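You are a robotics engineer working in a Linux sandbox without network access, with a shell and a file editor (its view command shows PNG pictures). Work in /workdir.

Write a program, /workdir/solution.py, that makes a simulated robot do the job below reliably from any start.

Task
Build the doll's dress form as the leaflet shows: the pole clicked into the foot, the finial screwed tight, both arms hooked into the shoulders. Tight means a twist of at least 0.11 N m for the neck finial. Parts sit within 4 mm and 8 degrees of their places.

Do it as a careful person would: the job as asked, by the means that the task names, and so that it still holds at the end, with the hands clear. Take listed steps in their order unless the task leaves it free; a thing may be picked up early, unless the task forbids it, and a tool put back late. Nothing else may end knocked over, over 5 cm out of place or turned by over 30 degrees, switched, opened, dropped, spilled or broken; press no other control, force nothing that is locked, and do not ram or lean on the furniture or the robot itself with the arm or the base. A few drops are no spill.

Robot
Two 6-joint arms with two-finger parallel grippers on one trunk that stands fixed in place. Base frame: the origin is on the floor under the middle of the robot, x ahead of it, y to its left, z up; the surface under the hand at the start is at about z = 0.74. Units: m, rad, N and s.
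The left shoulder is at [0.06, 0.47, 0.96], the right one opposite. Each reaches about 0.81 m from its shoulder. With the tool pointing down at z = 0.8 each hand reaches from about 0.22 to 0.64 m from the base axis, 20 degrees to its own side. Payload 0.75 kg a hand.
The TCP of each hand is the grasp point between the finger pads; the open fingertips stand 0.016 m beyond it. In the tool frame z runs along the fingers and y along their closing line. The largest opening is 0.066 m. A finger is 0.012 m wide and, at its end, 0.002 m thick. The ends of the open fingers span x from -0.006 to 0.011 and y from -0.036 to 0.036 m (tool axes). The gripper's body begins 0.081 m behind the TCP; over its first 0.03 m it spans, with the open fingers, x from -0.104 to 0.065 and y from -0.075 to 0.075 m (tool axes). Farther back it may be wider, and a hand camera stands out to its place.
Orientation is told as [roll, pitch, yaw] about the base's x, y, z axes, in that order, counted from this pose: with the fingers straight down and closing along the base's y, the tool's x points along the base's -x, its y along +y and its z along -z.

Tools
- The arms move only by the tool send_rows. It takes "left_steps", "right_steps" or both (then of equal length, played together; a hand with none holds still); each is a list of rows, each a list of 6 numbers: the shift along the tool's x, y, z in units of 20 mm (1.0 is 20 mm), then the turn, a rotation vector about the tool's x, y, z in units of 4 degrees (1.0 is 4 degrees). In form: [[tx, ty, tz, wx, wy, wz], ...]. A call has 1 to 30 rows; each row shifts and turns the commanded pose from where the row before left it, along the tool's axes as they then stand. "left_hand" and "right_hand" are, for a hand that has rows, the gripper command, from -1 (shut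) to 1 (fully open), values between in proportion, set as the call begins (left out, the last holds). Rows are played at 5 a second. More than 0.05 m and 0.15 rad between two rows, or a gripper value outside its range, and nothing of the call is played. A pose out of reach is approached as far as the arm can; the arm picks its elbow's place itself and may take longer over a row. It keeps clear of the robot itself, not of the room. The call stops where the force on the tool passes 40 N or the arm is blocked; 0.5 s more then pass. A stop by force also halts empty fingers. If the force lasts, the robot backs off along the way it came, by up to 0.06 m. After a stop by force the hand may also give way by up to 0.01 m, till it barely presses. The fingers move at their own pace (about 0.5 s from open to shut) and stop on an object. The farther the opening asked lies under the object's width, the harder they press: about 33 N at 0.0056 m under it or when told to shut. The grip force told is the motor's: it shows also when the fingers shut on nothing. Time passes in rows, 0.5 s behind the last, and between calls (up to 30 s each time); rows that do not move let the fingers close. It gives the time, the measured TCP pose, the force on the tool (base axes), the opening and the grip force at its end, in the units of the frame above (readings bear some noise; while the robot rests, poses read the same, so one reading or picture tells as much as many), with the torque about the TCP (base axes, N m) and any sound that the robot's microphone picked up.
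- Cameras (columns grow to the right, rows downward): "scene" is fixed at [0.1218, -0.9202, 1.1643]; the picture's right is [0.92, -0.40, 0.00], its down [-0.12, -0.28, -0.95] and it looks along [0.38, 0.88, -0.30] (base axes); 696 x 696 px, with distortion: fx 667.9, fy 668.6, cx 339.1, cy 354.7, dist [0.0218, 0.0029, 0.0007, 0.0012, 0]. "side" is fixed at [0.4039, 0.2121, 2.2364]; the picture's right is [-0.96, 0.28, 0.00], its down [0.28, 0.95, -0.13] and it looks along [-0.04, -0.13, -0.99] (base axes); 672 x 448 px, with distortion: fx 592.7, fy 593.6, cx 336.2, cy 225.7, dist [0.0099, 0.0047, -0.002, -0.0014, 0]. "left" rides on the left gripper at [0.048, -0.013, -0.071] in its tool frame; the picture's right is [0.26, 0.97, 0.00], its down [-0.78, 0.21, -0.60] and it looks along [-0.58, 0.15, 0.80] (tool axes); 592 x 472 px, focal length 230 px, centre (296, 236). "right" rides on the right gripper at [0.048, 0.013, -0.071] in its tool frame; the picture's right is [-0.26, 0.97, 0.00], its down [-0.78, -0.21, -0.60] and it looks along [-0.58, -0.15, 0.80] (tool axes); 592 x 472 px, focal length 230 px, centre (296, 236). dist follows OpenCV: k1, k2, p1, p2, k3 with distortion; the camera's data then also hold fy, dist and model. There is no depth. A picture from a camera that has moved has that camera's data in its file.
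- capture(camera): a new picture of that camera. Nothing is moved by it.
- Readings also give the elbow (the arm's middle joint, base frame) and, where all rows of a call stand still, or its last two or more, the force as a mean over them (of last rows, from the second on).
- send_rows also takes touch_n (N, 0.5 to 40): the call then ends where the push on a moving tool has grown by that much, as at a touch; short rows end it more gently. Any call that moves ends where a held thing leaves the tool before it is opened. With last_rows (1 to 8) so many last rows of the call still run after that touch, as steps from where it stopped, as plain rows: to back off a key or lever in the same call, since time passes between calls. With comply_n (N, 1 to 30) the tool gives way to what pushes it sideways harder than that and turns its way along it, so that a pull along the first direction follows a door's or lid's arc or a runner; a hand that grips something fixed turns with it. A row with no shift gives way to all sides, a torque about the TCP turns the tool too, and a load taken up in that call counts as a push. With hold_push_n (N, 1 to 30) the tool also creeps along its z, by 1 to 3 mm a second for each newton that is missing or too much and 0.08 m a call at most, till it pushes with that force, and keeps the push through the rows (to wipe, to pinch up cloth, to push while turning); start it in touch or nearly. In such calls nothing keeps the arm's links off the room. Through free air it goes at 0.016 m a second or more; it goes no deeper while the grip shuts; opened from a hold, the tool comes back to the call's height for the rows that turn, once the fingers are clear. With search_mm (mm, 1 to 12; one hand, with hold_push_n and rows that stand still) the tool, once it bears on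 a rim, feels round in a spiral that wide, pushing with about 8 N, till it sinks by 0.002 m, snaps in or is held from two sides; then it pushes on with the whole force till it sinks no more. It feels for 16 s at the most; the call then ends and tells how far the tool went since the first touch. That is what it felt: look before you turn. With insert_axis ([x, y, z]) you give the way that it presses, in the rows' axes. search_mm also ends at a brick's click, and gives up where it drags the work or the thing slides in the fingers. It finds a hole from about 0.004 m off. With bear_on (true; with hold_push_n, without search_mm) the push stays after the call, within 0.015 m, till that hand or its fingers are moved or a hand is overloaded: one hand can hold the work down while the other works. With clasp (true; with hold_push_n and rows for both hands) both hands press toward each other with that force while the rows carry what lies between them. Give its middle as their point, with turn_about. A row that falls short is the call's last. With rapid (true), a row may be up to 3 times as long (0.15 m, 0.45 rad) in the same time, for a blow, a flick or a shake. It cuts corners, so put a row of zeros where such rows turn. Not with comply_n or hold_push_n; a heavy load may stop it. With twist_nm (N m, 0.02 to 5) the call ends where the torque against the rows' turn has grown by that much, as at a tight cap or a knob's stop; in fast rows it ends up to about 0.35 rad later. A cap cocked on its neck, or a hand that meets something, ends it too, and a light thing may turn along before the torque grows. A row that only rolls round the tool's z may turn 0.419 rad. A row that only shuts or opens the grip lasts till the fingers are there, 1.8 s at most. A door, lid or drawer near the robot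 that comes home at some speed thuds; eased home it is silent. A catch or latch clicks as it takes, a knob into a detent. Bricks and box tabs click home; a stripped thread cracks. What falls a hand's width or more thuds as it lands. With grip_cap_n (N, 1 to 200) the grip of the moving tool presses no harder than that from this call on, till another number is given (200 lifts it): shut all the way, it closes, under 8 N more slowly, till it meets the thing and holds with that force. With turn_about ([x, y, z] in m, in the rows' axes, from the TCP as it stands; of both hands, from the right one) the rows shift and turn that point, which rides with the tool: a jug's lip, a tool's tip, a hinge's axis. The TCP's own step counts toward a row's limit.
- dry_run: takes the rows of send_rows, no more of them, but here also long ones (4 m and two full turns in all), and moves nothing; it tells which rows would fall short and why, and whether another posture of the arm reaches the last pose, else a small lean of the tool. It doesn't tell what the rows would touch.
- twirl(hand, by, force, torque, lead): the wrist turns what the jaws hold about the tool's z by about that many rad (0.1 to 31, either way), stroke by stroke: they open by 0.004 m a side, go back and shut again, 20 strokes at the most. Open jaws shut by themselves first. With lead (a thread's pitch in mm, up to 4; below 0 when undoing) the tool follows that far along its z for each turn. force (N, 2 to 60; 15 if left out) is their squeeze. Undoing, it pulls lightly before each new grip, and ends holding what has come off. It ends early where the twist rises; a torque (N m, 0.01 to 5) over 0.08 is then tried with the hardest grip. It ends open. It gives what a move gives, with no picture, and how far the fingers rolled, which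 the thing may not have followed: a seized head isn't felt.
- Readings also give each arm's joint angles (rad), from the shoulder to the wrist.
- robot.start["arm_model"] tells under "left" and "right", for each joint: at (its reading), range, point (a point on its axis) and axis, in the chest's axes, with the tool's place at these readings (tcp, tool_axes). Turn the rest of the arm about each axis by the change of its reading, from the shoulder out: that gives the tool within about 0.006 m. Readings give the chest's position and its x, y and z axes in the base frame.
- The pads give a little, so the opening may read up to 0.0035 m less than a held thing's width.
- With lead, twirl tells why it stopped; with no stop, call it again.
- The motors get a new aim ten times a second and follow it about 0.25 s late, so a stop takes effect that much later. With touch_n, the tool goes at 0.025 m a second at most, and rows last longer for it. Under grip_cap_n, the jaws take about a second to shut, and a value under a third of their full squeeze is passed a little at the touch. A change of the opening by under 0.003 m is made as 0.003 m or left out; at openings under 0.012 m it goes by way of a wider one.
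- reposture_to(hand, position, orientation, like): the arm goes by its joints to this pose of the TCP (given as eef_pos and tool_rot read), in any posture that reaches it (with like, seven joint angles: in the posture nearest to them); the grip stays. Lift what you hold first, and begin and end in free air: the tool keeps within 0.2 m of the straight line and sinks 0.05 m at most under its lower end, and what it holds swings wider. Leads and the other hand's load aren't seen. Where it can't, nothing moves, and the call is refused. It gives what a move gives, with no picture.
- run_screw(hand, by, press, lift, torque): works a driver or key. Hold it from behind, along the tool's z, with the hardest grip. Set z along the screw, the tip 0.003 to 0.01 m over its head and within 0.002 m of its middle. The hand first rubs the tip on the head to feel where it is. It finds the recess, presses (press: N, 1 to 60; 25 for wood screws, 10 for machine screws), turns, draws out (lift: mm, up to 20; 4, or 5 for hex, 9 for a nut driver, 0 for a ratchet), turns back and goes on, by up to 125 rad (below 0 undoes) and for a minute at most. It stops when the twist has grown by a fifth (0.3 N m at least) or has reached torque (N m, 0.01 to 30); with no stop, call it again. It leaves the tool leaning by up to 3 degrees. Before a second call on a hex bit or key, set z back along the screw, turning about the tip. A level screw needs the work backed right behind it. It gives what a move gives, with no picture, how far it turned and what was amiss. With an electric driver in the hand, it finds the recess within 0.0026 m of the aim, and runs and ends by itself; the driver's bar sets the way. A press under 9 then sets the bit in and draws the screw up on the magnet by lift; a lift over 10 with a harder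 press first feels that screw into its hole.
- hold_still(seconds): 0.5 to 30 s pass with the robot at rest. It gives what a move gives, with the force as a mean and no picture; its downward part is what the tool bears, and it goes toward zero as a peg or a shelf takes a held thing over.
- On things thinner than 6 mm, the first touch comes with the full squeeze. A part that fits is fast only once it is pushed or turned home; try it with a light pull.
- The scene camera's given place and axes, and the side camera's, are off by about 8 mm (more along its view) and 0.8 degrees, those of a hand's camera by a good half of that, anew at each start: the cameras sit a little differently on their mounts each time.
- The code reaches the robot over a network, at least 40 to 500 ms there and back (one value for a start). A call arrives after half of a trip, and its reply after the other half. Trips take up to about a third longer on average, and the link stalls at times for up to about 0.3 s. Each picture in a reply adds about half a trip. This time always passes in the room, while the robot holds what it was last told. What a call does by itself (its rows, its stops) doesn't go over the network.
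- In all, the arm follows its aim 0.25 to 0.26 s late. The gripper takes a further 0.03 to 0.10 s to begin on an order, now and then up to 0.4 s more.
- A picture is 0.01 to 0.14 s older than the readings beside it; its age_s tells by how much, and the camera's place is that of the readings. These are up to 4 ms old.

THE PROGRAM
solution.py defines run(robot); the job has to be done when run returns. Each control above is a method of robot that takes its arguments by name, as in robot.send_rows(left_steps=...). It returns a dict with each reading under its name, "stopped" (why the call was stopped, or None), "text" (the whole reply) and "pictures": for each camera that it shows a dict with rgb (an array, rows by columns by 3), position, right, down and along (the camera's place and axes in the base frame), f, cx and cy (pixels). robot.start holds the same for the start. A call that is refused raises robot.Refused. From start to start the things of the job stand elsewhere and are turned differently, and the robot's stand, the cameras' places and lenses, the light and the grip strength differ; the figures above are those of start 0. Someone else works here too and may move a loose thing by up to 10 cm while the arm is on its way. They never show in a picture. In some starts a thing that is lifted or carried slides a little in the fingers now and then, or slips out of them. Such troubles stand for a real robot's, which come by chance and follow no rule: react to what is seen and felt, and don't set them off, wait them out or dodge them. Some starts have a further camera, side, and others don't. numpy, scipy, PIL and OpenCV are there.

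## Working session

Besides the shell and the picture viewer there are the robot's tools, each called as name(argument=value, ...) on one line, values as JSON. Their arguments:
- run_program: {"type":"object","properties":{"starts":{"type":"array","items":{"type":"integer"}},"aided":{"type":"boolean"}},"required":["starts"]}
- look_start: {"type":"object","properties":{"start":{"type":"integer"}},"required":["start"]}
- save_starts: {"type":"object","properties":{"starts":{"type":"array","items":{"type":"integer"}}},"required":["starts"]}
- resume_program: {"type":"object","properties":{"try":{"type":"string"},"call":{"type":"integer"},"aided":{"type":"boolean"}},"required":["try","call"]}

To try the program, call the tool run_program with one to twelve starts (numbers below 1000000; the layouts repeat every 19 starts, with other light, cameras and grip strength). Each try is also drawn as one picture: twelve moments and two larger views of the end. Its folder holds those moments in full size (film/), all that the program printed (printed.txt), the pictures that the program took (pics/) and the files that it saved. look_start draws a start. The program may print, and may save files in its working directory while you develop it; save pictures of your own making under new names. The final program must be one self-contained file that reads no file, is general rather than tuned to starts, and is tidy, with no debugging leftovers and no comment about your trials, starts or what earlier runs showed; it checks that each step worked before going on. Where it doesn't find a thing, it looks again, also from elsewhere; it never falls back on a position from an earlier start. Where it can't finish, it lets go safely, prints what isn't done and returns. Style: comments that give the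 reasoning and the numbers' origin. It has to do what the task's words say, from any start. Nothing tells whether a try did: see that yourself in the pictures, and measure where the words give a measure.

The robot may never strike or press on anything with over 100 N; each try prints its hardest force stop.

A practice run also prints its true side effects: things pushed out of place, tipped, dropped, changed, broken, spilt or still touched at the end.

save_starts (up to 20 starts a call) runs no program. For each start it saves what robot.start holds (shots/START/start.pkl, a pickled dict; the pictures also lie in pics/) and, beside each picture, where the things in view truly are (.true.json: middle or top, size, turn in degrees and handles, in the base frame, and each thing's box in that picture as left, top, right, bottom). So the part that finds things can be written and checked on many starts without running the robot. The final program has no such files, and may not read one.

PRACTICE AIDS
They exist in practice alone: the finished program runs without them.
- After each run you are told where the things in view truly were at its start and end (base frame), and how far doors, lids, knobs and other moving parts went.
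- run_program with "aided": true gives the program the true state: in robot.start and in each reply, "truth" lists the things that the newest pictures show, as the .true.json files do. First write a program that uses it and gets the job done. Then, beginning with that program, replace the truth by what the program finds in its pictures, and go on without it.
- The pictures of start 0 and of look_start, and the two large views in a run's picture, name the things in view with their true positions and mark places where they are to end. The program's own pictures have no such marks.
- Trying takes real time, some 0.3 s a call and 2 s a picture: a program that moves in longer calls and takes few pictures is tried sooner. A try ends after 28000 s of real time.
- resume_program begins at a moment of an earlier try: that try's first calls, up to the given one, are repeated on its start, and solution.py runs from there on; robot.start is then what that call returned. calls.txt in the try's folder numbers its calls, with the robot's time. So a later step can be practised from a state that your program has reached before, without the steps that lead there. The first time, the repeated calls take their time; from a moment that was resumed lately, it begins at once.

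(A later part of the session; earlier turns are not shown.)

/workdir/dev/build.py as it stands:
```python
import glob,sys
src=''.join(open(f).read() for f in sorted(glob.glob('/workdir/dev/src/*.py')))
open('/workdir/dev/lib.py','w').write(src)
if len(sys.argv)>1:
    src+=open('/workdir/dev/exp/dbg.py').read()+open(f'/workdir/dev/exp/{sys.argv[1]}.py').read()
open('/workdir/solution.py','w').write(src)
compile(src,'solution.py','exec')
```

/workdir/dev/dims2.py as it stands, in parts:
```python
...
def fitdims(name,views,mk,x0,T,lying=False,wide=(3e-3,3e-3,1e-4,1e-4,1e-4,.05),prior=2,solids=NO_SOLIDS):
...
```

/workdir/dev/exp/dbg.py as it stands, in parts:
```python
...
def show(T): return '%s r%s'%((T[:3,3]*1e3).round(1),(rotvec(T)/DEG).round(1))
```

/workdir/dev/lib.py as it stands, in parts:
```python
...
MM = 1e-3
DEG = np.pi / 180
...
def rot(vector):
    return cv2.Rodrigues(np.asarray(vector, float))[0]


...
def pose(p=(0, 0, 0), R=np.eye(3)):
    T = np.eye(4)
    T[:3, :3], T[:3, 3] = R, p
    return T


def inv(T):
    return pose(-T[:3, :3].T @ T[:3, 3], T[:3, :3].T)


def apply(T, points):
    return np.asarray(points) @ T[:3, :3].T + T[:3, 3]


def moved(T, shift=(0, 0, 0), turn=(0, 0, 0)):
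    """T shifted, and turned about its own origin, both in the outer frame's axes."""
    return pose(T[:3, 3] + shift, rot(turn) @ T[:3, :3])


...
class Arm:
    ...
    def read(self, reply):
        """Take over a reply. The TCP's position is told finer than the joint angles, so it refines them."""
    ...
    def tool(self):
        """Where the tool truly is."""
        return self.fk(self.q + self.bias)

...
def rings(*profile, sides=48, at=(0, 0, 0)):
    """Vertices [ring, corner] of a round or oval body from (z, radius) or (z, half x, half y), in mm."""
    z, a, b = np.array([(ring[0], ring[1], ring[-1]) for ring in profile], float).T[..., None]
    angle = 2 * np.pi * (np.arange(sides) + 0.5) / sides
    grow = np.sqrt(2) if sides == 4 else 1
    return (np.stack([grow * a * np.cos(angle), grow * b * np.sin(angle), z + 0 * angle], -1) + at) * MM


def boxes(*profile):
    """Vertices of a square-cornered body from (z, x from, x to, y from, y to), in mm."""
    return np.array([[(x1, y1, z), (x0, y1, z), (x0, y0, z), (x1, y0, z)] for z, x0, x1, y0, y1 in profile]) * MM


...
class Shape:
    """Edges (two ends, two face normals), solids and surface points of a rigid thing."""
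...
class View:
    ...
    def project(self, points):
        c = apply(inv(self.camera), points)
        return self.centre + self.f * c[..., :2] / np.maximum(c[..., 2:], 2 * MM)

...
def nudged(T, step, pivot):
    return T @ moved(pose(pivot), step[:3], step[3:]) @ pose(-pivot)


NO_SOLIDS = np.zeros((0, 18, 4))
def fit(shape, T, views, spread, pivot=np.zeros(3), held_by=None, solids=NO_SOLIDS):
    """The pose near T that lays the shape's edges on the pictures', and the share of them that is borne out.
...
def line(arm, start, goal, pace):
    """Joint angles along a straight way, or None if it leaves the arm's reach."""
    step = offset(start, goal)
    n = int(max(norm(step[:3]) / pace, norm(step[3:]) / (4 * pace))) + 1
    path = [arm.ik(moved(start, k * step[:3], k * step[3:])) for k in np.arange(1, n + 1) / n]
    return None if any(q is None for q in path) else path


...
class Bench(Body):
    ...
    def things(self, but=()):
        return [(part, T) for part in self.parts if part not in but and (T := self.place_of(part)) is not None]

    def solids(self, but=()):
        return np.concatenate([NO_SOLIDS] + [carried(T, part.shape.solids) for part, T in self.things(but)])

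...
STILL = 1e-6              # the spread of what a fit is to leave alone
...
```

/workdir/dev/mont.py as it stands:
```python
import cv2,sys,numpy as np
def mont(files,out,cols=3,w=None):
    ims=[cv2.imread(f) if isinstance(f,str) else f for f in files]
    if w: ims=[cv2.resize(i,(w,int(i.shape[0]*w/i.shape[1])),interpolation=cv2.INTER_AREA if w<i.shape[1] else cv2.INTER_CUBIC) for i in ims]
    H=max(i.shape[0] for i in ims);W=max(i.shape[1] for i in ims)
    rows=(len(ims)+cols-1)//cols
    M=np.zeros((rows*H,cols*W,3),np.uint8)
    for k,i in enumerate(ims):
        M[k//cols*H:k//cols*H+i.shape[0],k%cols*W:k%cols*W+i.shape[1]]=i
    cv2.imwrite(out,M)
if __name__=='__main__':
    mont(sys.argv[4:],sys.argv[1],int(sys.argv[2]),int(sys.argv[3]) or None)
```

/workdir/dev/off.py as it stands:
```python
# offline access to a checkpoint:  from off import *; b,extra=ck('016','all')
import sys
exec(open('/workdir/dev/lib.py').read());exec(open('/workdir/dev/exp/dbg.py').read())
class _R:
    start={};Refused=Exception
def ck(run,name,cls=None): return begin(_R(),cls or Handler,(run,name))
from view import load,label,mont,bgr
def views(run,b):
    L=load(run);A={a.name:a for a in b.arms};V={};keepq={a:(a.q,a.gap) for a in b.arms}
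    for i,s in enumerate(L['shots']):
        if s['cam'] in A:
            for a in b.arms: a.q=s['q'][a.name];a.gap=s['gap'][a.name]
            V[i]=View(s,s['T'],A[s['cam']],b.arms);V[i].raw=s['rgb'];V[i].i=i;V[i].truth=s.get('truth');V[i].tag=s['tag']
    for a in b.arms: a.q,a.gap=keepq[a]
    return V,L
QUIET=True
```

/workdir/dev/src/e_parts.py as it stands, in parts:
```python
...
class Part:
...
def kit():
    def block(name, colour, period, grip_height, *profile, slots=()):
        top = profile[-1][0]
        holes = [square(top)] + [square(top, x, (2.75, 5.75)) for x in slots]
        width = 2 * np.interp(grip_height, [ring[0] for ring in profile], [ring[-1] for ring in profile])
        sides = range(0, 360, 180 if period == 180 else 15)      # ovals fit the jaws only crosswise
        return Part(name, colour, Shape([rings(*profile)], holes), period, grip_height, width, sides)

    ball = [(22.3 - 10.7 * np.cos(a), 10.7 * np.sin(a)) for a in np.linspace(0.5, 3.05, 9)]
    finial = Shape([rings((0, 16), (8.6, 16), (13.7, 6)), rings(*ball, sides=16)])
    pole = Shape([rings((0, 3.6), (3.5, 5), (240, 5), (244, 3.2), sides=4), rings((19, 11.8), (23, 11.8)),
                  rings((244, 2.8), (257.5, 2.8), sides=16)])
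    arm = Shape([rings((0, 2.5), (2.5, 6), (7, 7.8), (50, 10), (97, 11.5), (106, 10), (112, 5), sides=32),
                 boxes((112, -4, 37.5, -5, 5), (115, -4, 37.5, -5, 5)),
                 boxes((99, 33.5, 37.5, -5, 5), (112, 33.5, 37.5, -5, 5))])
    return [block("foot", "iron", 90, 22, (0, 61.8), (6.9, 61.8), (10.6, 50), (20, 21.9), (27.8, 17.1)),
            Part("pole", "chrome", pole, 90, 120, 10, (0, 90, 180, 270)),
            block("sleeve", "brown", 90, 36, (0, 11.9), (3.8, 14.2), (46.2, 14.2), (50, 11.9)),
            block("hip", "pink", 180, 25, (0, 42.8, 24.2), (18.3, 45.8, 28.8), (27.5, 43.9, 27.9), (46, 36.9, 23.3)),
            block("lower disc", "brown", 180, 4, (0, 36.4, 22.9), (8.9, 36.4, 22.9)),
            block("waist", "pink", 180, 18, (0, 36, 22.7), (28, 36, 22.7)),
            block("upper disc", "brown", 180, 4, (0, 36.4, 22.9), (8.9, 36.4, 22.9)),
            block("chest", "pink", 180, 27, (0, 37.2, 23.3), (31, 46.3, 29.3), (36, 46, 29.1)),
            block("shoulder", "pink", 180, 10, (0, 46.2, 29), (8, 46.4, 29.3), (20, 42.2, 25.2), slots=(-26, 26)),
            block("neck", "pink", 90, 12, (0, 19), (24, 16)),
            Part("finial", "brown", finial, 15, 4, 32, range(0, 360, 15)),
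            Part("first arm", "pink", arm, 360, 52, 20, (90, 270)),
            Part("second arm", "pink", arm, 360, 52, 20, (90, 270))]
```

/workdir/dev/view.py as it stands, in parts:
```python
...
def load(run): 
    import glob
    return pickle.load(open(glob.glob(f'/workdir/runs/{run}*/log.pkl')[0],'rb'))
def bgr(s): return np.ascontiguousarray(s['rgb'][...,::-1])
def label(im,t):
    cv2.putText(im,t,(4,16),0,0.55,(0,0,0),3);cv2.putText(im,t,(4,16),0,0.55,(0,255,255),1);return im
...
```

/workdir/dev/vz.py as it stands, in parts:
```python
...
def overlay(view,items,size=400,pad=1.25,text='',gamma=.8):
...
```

```bash
cd /workdir/dev; python3 - <<'E'
import re
s=open('src/e_parts.py').read()
s=s.replace('(0, 42.8, 24.2), (18.3, 45.8, 28.8), (27.5, 43.9, 27.9), (46, 36.9, 23.3)','(0, 40.3, 25.5), (4.3, 44.2, 27.9), (14.1, 46, 29), (30, 43.6, 27.4),\n                  (46, 36.9, 23.2)')
s=s.replace('(0, 46.2, 29), (8, 46.4, 29.3), (20, 42.2, 25.2), slots=(-26, 26)','(0, 46.3, 29.1), (8.1, 46.8, 29.4), (16.3, 43.3, 27.2),\n                  (20.2, 33.6, 20.9), slots=(-26.1, 26.1)')
s=s.replace('(2.75, 5.75)','(2.8, 5.85)')
open('src/e_parts.py','w').write(s)
E
python3 build.py e7; cat view.py vz.py; cat > t3.py <<'E'
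from off import *
b,x=ck('024','hook');V,L=views('024',b)
ims=[label(cv2.resize(bgr(L['shots'][i]),None,fx=1,fy=1),str(i)) for i in(1,2,3,4,6,7)]
mont(ims,'/workdir/pics/v.png',3)
E
python3 t3.py
```

```text
import sys,pickle,cv2,numpy as np
from mont import mont
def load(run): 
    import glob
    return pickle.load(open(glob.glob(f'/workdir/runs/{run}*/log.pkl')[0],'rb'))
def bgr(s): return np.ascontiguousarray(s['rgb'][...,::-1])
def label(im,t):
    cv2.putText(im,t,(4,16),0,0.55,(0,0,0),3);cv2.putText(im,t,(4,16),0,0.55,(0,255,255),1);return im
if __name__=='__main__':
    # view.py run idxs [cols] [crop x0,y0,x1,y1] [scale]
    L=load(sys.argv[1]);S=L['shots']
    if len(sys.argv)<3:
        print([(i,s['cam'],s['tag']) for i,s in enumerate(S)]);sys.exit()
    idx=eval(sys.argv[2]);cols=int(sys.argv[3]) if len(sys.argv)>3 else 3
    ims=[]
    for i in idx:
        im=bgr(S[i])
        if len(sys.argv)>4 and sys.argv[4]!='-':
            x0,y0,x1,y1=eval(sys.argv[4]);im=im[y0:y1,x0:x1]
        if len(sys.argv)>5: im=cv2.resize(im,None,fx=float(sys.argv[5]),fy=float(sys.argv[5]),interpolation=cv2.INTER_CUBIC)
        ims.append(label(im.copy(),f"{i} {S[i]['cam']} {S[i]['tag']}"))
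    mont(ims,'/workdir/pics/v.png',cols)
from view import *
from lib import *
import copy,time
np.set_printoptions(precision=2,suppress=True,linewidth=200)
def views_of(run):
    """rebuild Views from a dev log, with the final calibration"""
    L=load(run);st=L['start'];arms=[Arm(h,st) for h in('left','right')];A={a.name:a for a in arms};V={}
    cal=Calibration(arms)
    old='read' in L['shots'][0]
    if old or 1:
        for a in arms:
            if 'pictures' in st: cal.locate(a,st['pictures'][a.name])
    def setq(s):
        for a in arms:
            if old: a.read(s['read'])
            else: a.q=s['q'][a.name];a.gap=s['gap'][a.name]
    if old:
        for s in L['shots']:
            if s['cam'] in A: setq(s);cal.locate(A[s['cam']],s)
    else:
        for a in arms: a.bias,a.mount=L['arms'][a.name]['bias'],L['arms'][a.name]['mount']
    for i,s in enumerate(L['shots']):
        if s['cam'] in A:
            setq(s);a=A[s['cam']]
            if old: T=cal.locate(a,s)
            else: T=s['T'] if s['n']>40 or 'keepT' in L else a.tool@a.mount
            V[i]=View(s,T,a,arms);V[i].raw=s['rgb'];V[i].tag=s['tag'];V[i].i=i;V[i].truth=s.get('truth')
    return V,A,L
def overlay(view,items,size=400,pad=1.25,text='',gamma=.8):
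    q=[edge_points(sh,T,view,NO_SOLIDS,np.zeros(3))[0] for sh,T in items];a=np.concatenate(q)
    if len(a)==0: a=np.array([[0,0],[592,472.]])
    c=(a.min(0)+a.max(0))/2;z=size/max(np.ptp(a,axis=0).max()*pad,40)
    im=cv2.warpAffine((255*(view.raw[...,::-1]/255.)**gamma).astype(np.uint8),np.c_[np.eye(2)*z,size/2-z*c],(size,size),flags=cv2.INTER_CUBIC)
    for u,col in zip(q,[(255,255,0),(0,255,0),(255,0,255),(0,255,255)]*9):
        for p in (u-c)*z+size/2: cv2.circle(im,(int(p[0]*8),int(p[1]*8)),7,col,-1,16,3)
    return label(im,f'{getattr(view,"i","")} {text}')
```

View /workdir/pics/v.png

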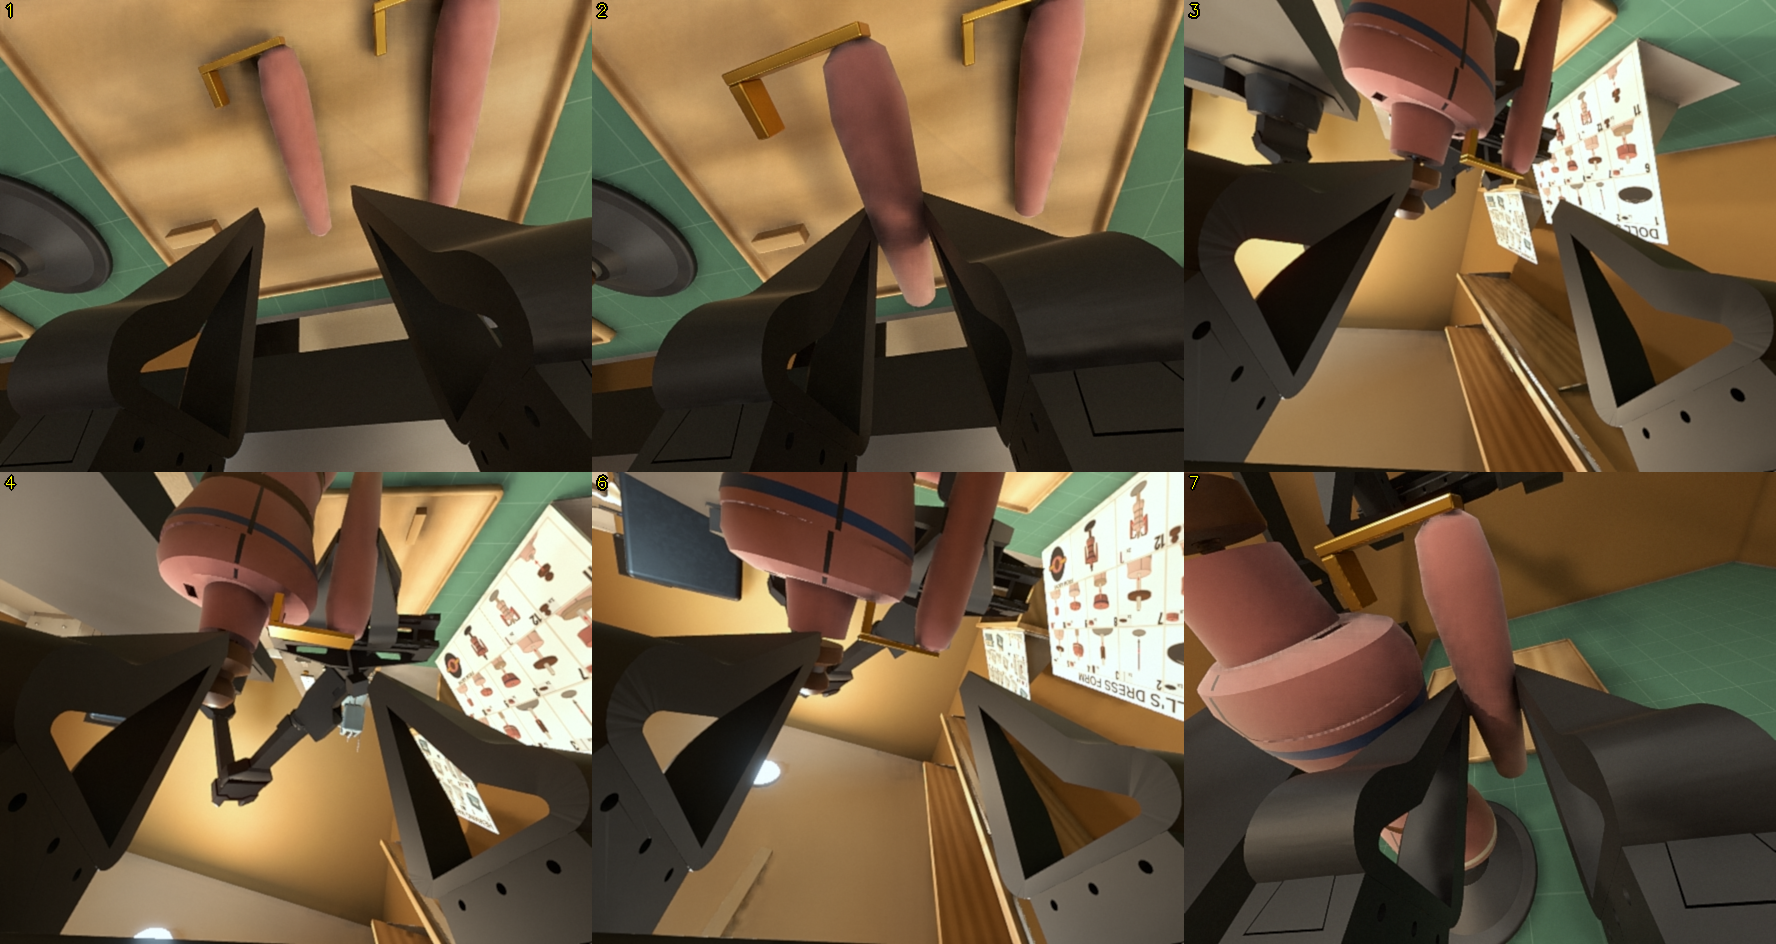

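```bash
cd /workdir/dev; cat > t2.py <<'E'
from off import *
import dims2
from dims2 import fitdims,hole
b,x=ck('024','hook');V,L=views('024',b);da=b.doll_arms[0];R=b.right;ims=[]
mk=lambda r0,z1,r1,z2,r2,z3,r3,z4,r4,r5,H,x0,x1,hw,tl,t0,t1,tw,zt:Shape([rings((0,r0),(z1,r1),(z2,r2),(z3,r3),(z4,r4),(H,r5),sides=32),boxes((H,x0,x1,-hw,hw),(zt,x0,x1,-hw,hw)),boxes((H-tl,t0,t1,-tw,tw),(H,t0,t1,-tw,tw))])
x0=[3,5,7.3,50,9.8,97,11.2,106,9.5,5,112,-4,38.5,5,14,33.5,37.5,5,115]
sh=mk(*x0)
T0=R.tool@da.pose;sp=[2*MM]*3+[2*DEG,2*DEG,3*DEG]
v=copy.copy(V[2]);v.camera=V[7].camera;v.solids=V[7].solids
res=[]
for roll in range(-15,16,3):
    T=T0@pose(R=rot(roll*DEG*Z))
    T,s=fit(sh,T,[V[7],v],sp,da.grip_point);vs=[V[7],v];ss=[]
    for i in(3,4,5,6):
        w=copy.copy(V[i]);seen,s2=fit(sh,T,[w],[1.5*MM]*3+[STILL]*3);w.camera=moved(w.camera,(T-seen)[:3,3]);vs.append(w);ss.append(s2)
    T,s3=fit(sh,T,vs,np.array(sp)/2,da.grip_point)
    print(roll,show(T),'%.2f'%s,np.round(ss,2)*100,'%.2f'%s3);res.append((s3,T,vs))
s,T,vs=max(res,key=lambda r:r[0])
ims+=fitdims('arm',vs,mk,x0,T,True,np.array(sp)/2,solids=NO_SOLIDS)[:6]
mont(ims,'/workdir/pics/v.png',3)
E
python3 t2.py
```

```text
-15 [418.3  48.7 874.3] r[  0.4   2.  166.7] 0.63 [50. 35. 38. 40.] 0.51
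-12 [417.9  50.  874.9] r[  0.9   1.1 166.9] 0.62 [48. 33. 38. 38.] 0.51
-9 [418.   49.6 874.9] r[  0.8   1.2 166.6] 0.62 [34. 38. 34. 40.] 0.50
-6 [418.   49.5 874.9] r[  0.8   1.5 167. ] 0.62 [51. 39. 39. 40.] 0.53
-3 [418.5  48.8 874.7] r[  0.3   1.3 173. ] 0.54 [43. 48. 25. 48.] 0.48
0 [418.6  48.4 874.8] r[  0.2   1.9 173.7] 0.54 [43. 42. 22. 46.] 0.45
3 [418.3  48.7 874.7] r[  -0.6   -1.9 -179.5] 0.51 [26. 24. 19. 47.] 0.41
6 [418.5  48.  876. ] r[  -0.5   -2.3 -179.1] 0.52 [38. 25. 21. 48.] 0.34
9 [418.3  48.5 874.8] r[  -0.6   -2.4 -178.8] 0.53 [26. 23. 20. 48.] 0.40
12 [418.3  48.2 875.6] r[  -0.9   -1.7 -168.4] 0.49 [23. 22. 17. 46.] 0.30
15 [418.5  48.2 874.7] r[  -0.7   -2.4 -167.5] 0.47 [28. 31. 18. 46.] 0.39
arm [418.1  49.4 876.4] sup 0.53->0.60 r0=3.0 z1=1.3 r1=7.1 z2=54.0 r2=10.5 z3=95.8 r3=11.3 z4=108.1 r4=8.4 r5=4.6 H=110.9 x0=-4.5 x1=38.8 hw=5.7 tl=14.9 t0=32.3 t1=35.8 tw=5.4 zt=113.5
```

View /workdir/pics/v.png

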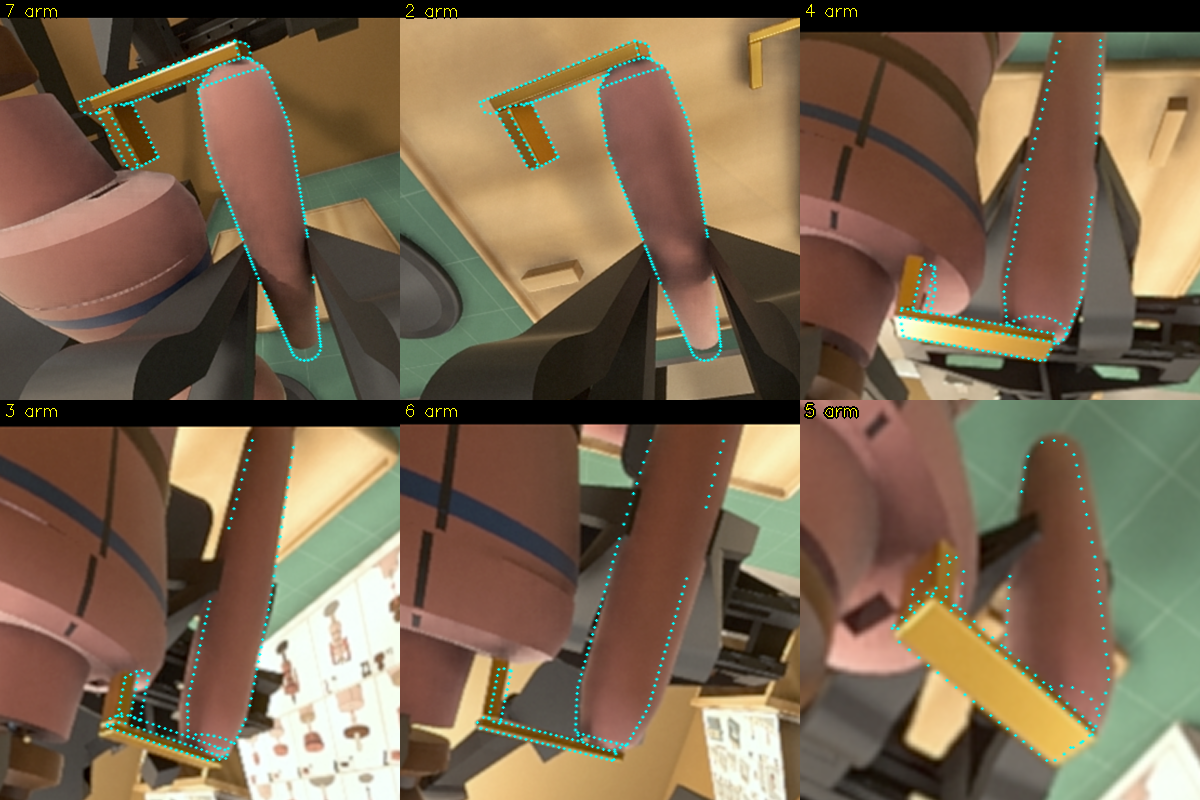

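```bash
cd /workdir/dev; cat > t3.py <<'E'
from off import *
b,x=ck('024','hook');V,L=views('024',b)
def crop(i,x0,y0,w,h,z):
    im=(255*(bgr(L['shots'][i])/255.)**.7).astype(np.uint8)
    im=cv2.warpAffine(im,np.array([[z,0,-z*x0],[0,z,-z*y0]],float),(w*z,h*z),flags=cv2.INTER_CUBIC)
    for u in range((x0+9)//10*10,x0+w,10):
        cv2.line(im,((u-x0)*z,0),((u-x0)*z,8),(255,255,255));cv2.line(im,((u-x0)*z,h*z-8),((u-x0)*z,h*z),(255,255,255))
        if u%20==0: cv2.putText(im,str(u),((u-x0)*z-12,22),0,.4,(255,255,0))
    for v in range((y0+9)//10*10,y0+h,10):
        cv2.line(im,(0,(v-y0)*z),(8,(v-y0)*z),(255,255,255))
        if v%20==0: cv2.putText(im,str(v),(10,(v-y0)*z+4),0,.4,(255,255,0))
    return im
ims=[crop(7,120,10,180,140,5),crop(2,120,10,180,140,5)]
ims+=[crop(4,255,100,112,87,8),crop(6,250,110,112,87,8)]
ims=[cv2.resize(i,(900,700)) if i.shape[:2]!=(700,900) and 0 else cv2.copyMakeBorder(i,0,700-i.shape[0],0,900-i.shape[1],0) for i in ims]
cv2.imwrite('/workdir/pics/v.png',np.vstack([np.hstack(ims[:2]),np.hstack(ims[2:])]))
E
python3 t3.py
```

```text
(no output)
```

View /workdir/pics/v.png

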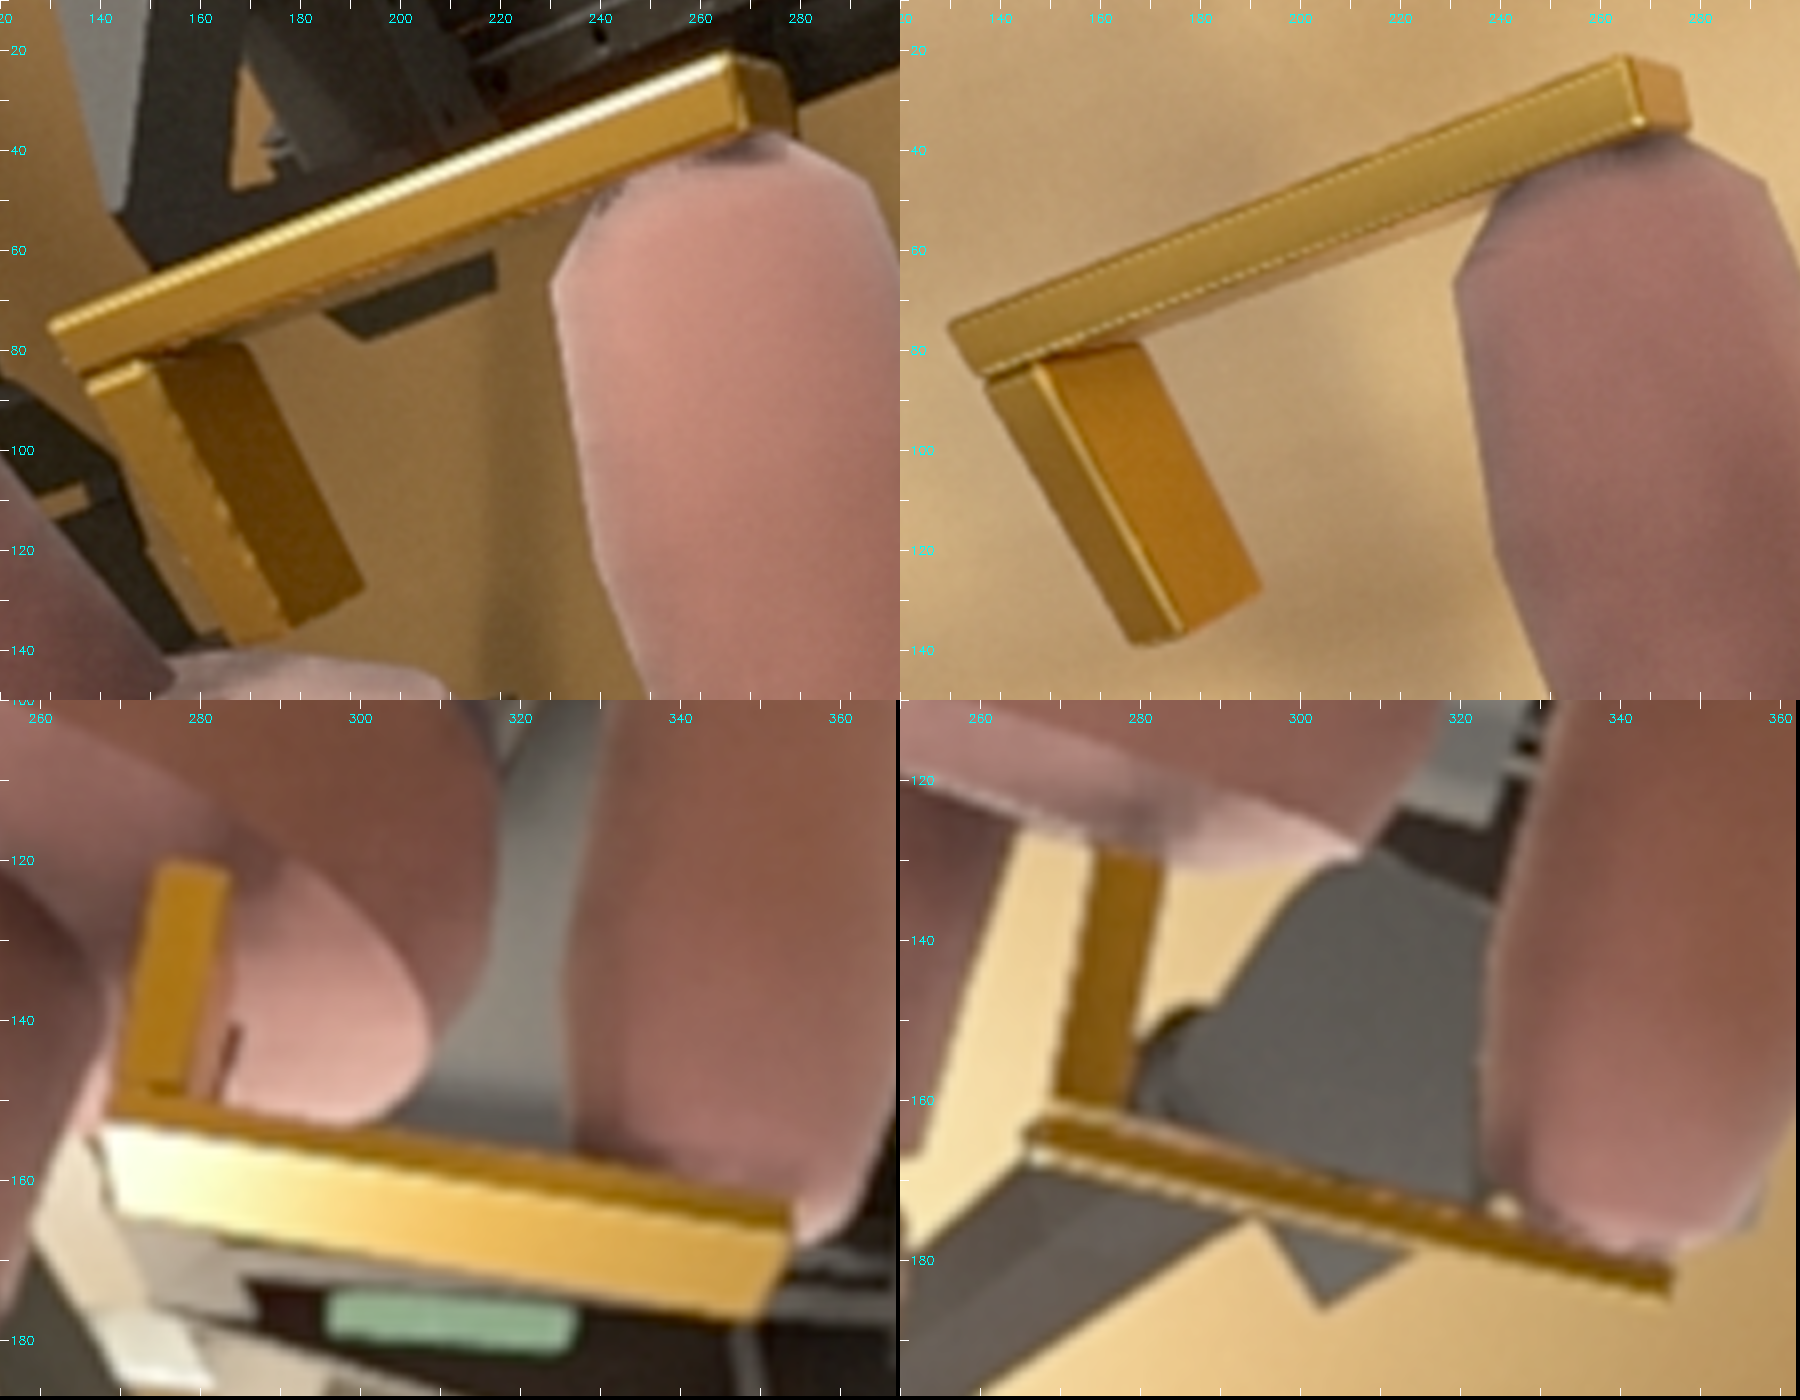

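```bash
cd /workdir/dev; cat > t4.py <<'E'
from off import *
from scipy.optimize import least_squares
import dims2
from dims2 import fitdims
b,x=ck('024','hook');V,L=views('024',b);da=b.doll_arms[0];R=b.right
print([t for t in things()['padded arm']])
T0=R.tool@da.pose;print(show(T0),'own eye',apply(inv(T0),V[7].camera[:3,3])*1e3,[apply(inv(T0),V[i].camera[:3,3])*1e3 for i in(3,4,5,6)])
sg=np.sign(apply(inv(T0),V[7].camera[:3,3])[1])
names='x0 x1 hw zt tl t0 t1 tw'.split();d0=np.array([-4,38.5,5.5,115,14,33.5,37.5,5.]);H=112
def pts(d):
    x0,x1,hw,zt,tl,t0,t1,tw=d;n=sg;m=-sg
    return {7:[((x1,n*hw,zt),(129.6,74.4)),((x1,n*hw,H),(136.4,85.2)),((x0,n*hw,zt),(266,21)),((x0,n*hw,H),(269,35.6)),((x0,m*hw,zt),(275.2,23.6)),((x0,m*hw,H),(278.2,36)),
      ((t1,n*tw,H),(137,86)),((t0,n*tw,H),(147.6,82)),((t1,n*tw,H-tl),(166.6,140)),((t0,n*tw,H-tl),(177,137.2)),((t0,m*tw,H),(168.6,78.4)),((t0,m*tw,H-tl),(192.8,128))],
     4:[((t1,m*tw,H-tl),(274.6,119.8)),((t0,m*tw,H-tl),(284,121.5)),((x1,m*hw,H),(268.1,149)),((x0,m*hw,H),(354.4,163.1)),((x1,m*hw,zt),(267.9,152.8)),((x0,m*hw,zt),(354.1,166.9)),((x1,n*hw,zt),(270,164.1)),((x0,n*hw,zt),(349.6,177.5))],
     6:[((x1,m*hw,H),(265.8,162)),((x1,m*hw,zt),(265.3,167.5)),((x0,m*hw,H),(346.9,180.5)),((x0,m*hw,zt),(346,184.8))]}
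def res(p):
    T=nudged(T0,np.r_[p[:3]*MM,p[3:6]*DEG],da.grip_point);out=[]
    for k,(i,pp) in enumerate(pts(p[9:]).items()):
        P=apply(T,np.array([a for a,_ in pp])*MM)+(p[6:9]*MM if k else 0)
        out+=list((V[i].project(P)-np.array([u for _,u in pp])).ravel())
    return np.r_[out,p[:6]/[1,3,3,2,2,15],p[6:9]/1.5,(p[9:]-d0)/3]
p=least_squares(res,np.r_[np.zeros(9),d0]).x;print(p[:9],dict(zip(names,p[9:].round(1))));print(res(p))
T=nudged(T0,np.r_[p[:3]*MM,p[3:6]*DEG],da.grip_point);print(show(T))
mk=lambda r0,z1,r1,z2,r2,z3,r3,z4,r4,r5,H,x0,x1,hw,zt,tl,t0,t1,tw:Shape([rings((0,r0),(z1,r1),(z2,r2),(z3,r3),(z4,r4),(H,r5),sides=32),boxes((H,x0,x1,-hw,hw),(zt,x0,x1,-hw,hw)),boxes((H-tl,t0,t1,-tw,tw),(H,t0,t1,-tw,tw))])
v=copy.copy(V[2]);v.camera=V[7].camera;v.solids=V[7].solids;vs=[V[7],v]
for i in(3,4,5,6):
    w=copy.copy(V[i]);w.camera=moved(w.camera,-p[6:9]*MM);vs.append(w)
from vz import overlay
sh=mk(3,5,7.3,50,9.8,97,11.2,106,9.5,5,112,*p[9:])
mont([overlay(w,[(sh,T)]) for w in vs],'/workdir/pics/v.png',3)
pickle.dump((T,p),open('/tmp/armfit.pkl','wb'))
E
python3 t4.py
```

```text
[{'name': 'padded arm', 'centre': [0.404, 0.058, 0.934], 'size': [0.05, 0.024, 0.115], 'yaw': -9.0, 'tilt': 1, 'foot_top_z': [0.876, 0.991]}, {'name': 'padded arm', 'centre': [0.365, -0.258, 0.753], 'size': [0.05, 0.024, 0.115], 'yaw': -90.0, 'tilt': 88, 'foot_top_z': [0.735, 0.771]}]
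[418.6  52.5 875. ] r[ -0.    0.4 177.5] own eye [-13.47  74.45 108.14] [array([  72.84, -152.44,  142.95]), array([   0.95, -117.42,  170.83]), array([ 75.49, -90.15, 237.33]), array([  18.6 , -138.67,  102.38])]
[ 0.27 -3.69  0.55  1.63 -0.13 -5.91  1.46  1.35 -0.25] {'x0': np.float64(-4.2), 'x1': np.float64(39.1), 'hw': np.float64(5.0), 'zt': np.float64(114.8), 'tl': np.float64(15.9), 't0': np.float64(34.5), 't1': np.float64(38.8), 'tw': np.float64(5.3)}
[ 0.25  0.44 -0.31  0.53 -0.37 -0.17  0.35  0.04  0.14  0.26  0.17  0.83 -0.81 -0.43 -0.39 -0.57  0.6  -0.26  0.37 -0.24 -0.13 -0.83  0.61  0.21  0.02  0.6  -1.14  0.21 -0.33 -0.53  0.14 -0.4  -1.26
  0.65 -0.29  0.92 -1.   -0.3  -0.47 -0.37  2.17 -1.1   1.6  -1.13  0.51  0.47 -0.18  1.24  0.27 -1.23  0.18  0.82 -0.06 -0.39  0.98  0.9  -0.17 -0.07  0.21 -0.15 -0.08  0.63  0.35  0.44  0.11]
[418.2  54.8 875.6] r[  0.2   2.8 171.6]
```

View /workdir/pics/v.png

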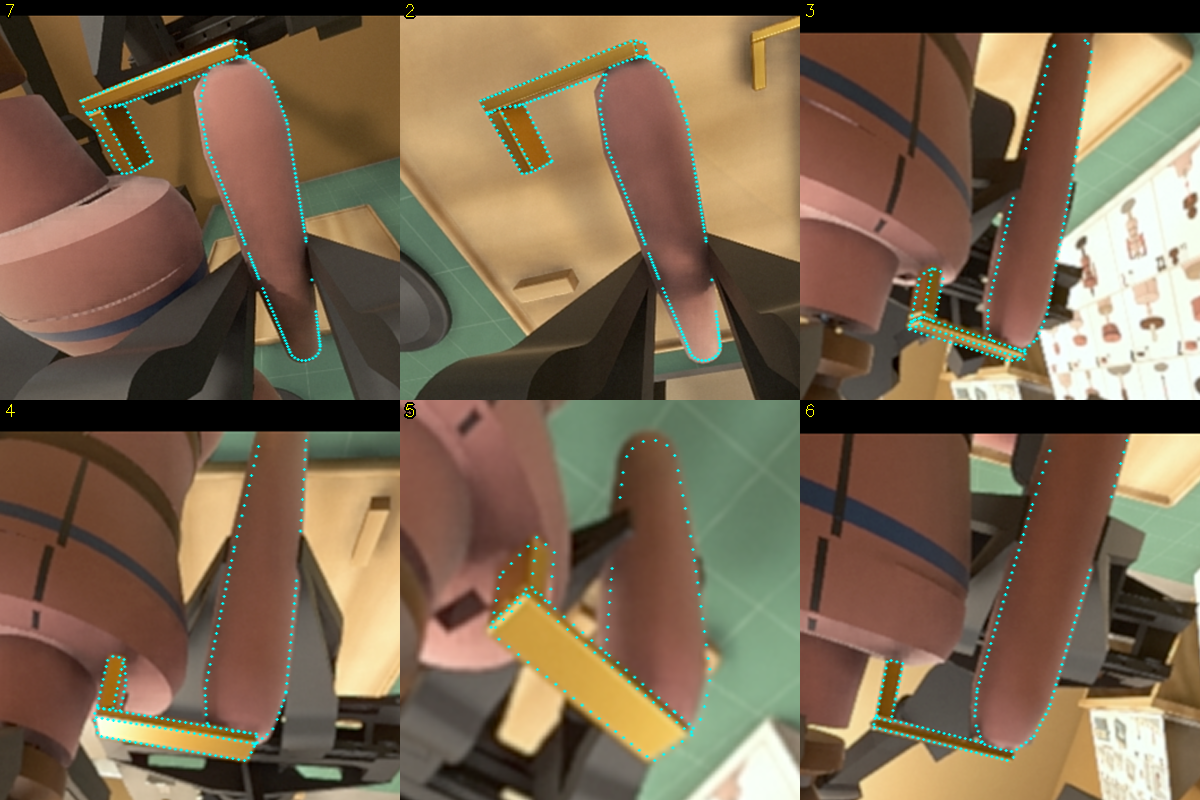

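```bash
cd /workdir/dev; cat > t5.py <<'E'
from off import *
import dims2
from dims2 import fitdims
b,x=ck('024','hook');V,L=views('024',b);da=b.doll_arms[0];R=b.right
T,p=pickle.load(open('/tmp/armfit.pkl','rb'))
mk=lambda r0,z1,r1,z2,r2,z3,r3,z4,r4,r5:Shape([rings((0,r0),(z1,r1),(z2,r2),(z3,r3),(z4,r4),(112,r5),sides=32),boxes((112,-4,38,-5,5),(115,-4,38,-5,5)),boxes((96,34,38,-5,5),(112,34,38,-5,5))])
v=copy.copy(V[2]);v.camera=V[7].camera;v.solids=V[7].solids;vs=[V[7],v]
x0=[3,3,7.2,54,10.3,95,12,108,9.5,4.5];sh=mk(*x0)
T,s=fit(sh,T,vs,[1*MM]*3+[.7*DEG]*3,da.grip_point);print(show(T),s)
for i in(3,4,5,6):
    w=copy.copy(V[i]);seen,s2=fit(sh,T,[w],[1.5*MM]*3+[STILL]*3,solids=b.solids([da]));w.camera=moved(w.camera,(T-seen)[:3,3]);vs.append(w);print(s2,(T-seen)[:3,3]*1e3)
ims=fitdims('arm',vs,mk,x0,T,True,[.3*MM]*3+[.3*DEG]*3,solids=b.solids([da]))
mont(ims,'/workdir/pics/v.png',3)
E
python3 t5.py
```

```text
[416.7  53.  875.4] r[  0.9   3.7 170.5] 0.6057347670250897
0.5294117647058824 [-0.6  -0.75 -0.79]
0.7463414634146341 [-1.66 -2.2   0.26]
0.5771812080536913 [-0.66 -1.26 -0.25]
0.6294117647058823 [-0.8  -1.37  0.77]
arm [417.6  55.2 875.4] sup 0.62->0.72 r0=3.0 z1=4.7 r1=8.5 z2=53.0 r2=11.4 z3=96.0 r3=12.0 z4=109.2 r4=8.9 r5=4.9
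```

View /workdir/pics/v.png

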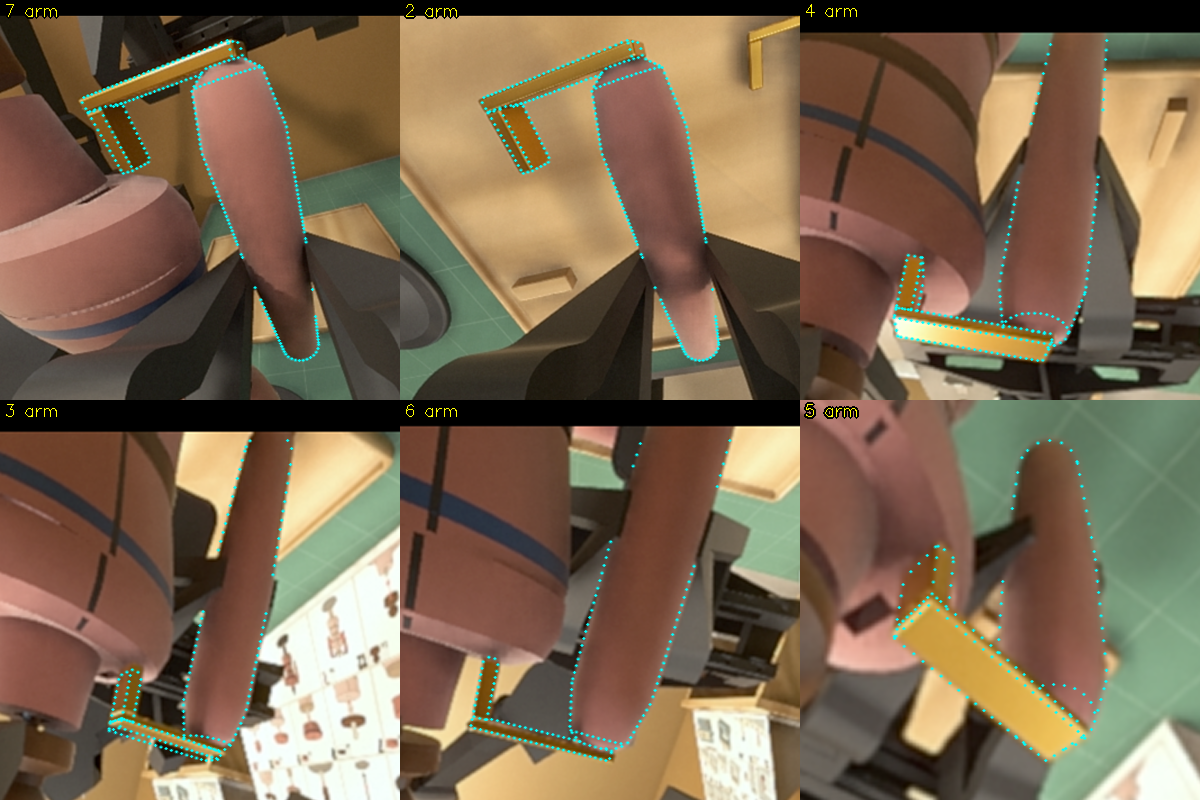

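```bash
cd /workdir/dev; python3 - <<'E'
s=open('src/e_parts.py').read()
a=s.index('    arm = Shape(');b=s.index('    return [block("foot"')
s=s[:a]+'''    arm = Shape([rings((0, 3), (1.5, 5.6), (4, 7.6), (8, 8.5), (53, 11.2), (96, 12), (108, 9.2), (110, 7.7), (112, 4.9),
                       sides=32),
                 boxes((112, -4, 38, -5, 5), (115, -4, 38, -5, 5)), boxes((96, 34, 38, -5, 5), (112, 34, 38, -5, 5))])
'''+s[b:]
s=s.replace('arm, 360, 52, 20,','arm, 360, 52, 22,')
open('src/e_parts.py','w').write(s)
E
python3 - <<'E'
import json,glob
job=('dress form foot','square pole','pole sleeve','hip block','waist disc','waist block','chest block','shoulder block','neck block','neck finial','padded arm')
for k in (0,1,2,3,5,8,13,15):
    d={}
    for f in glob.glob(f'/workdir/shots/{k}/**/*.true.json',recursive=True):
        t=json.load(open(f));t=t['things'] if isinstance(t,dict) else t
        for x in t:
            if x['name'] not in job or x['name']==job[0]: d[(x['name'],str(x.get('centre')))]=x
    print(k,[(x['name'],x.get('centre'),x.get('size'),x.get('yaw')) for x in d.values() if x.get('centre') and abs(x['centre'][1])<.7 and x['centre'][0]<.85 and 'tray' not in x['name']])
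E
ls /workdir/shots/0 /workdir/shots/0/pics
```

```text
0 [('dress form foot', [0.43, 0.06, 0.754], [0.124, 0.124, 0.028], -90.0)]
1 [('dress form foot', [0.43, 0.01, 0.754], [0.124, 0.124, 0.028], -90.0)]
2 [('dress form foot', [0.48, 0.01, 0.754], [0.124, 0.124, 0.028], -90.0)]
3 [('dress form foot', [0.43, 0.01, 0.754], [0.124, 0.124, 0.028], -90.0), ('leaflet', [0.693, -0.299, 0.873], [0.42, 0.193, 0.265], -90.0)]
5 [('dress form foot', [0.43, 0.01, 0.754], [0.124, 0.124, 0.028], -90.0)]
8 [('dress form foot', [0.43, 0.11, 0.754], [0.124, 0.124, 0.028], -90.0), ('leaflet', [0.725, -0.167, 0.873], [0.42, 0.193, 0.265], -92.0)]
13 [('dress form foot', [0.53, 0.06, 0.754], [0.124, 0.124, 0.028], -90.0)]
15 [('dress form foot', [0.53, 0.01, 0.754], [0.124, 0.124, 0.028], -90.0)]
/workdir/shots/0:
pics
start.pkl

/workdir/shots/0/pics:
000_left.json
000_left.png
000_left.true.json
000_right.json
000_right.png
000_right.true.json
000_scene.json
000_scene.png
000_scene.true.json
000_side.json
000_side.png
000_side.true.json
```

```bash
cd /workdir/dev; python3 - <<'E'
import cv2,numpy as np,glob,os
ims=[]
for k in range(19):
    f=f'/workdir/shots/{k}/pics/000_side.png'
    if os.path.exists(f):
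        im=cv2.imread(f)[20:380,120:620];cv2.putText(im,str(k),(4,20),0,.7,(0,255,255),2);ims.append(im)
print(len(ims))
from mont import mont
mont(ims[:12],'/workdir/pics/v.png',4)
E
```

```text
19
```

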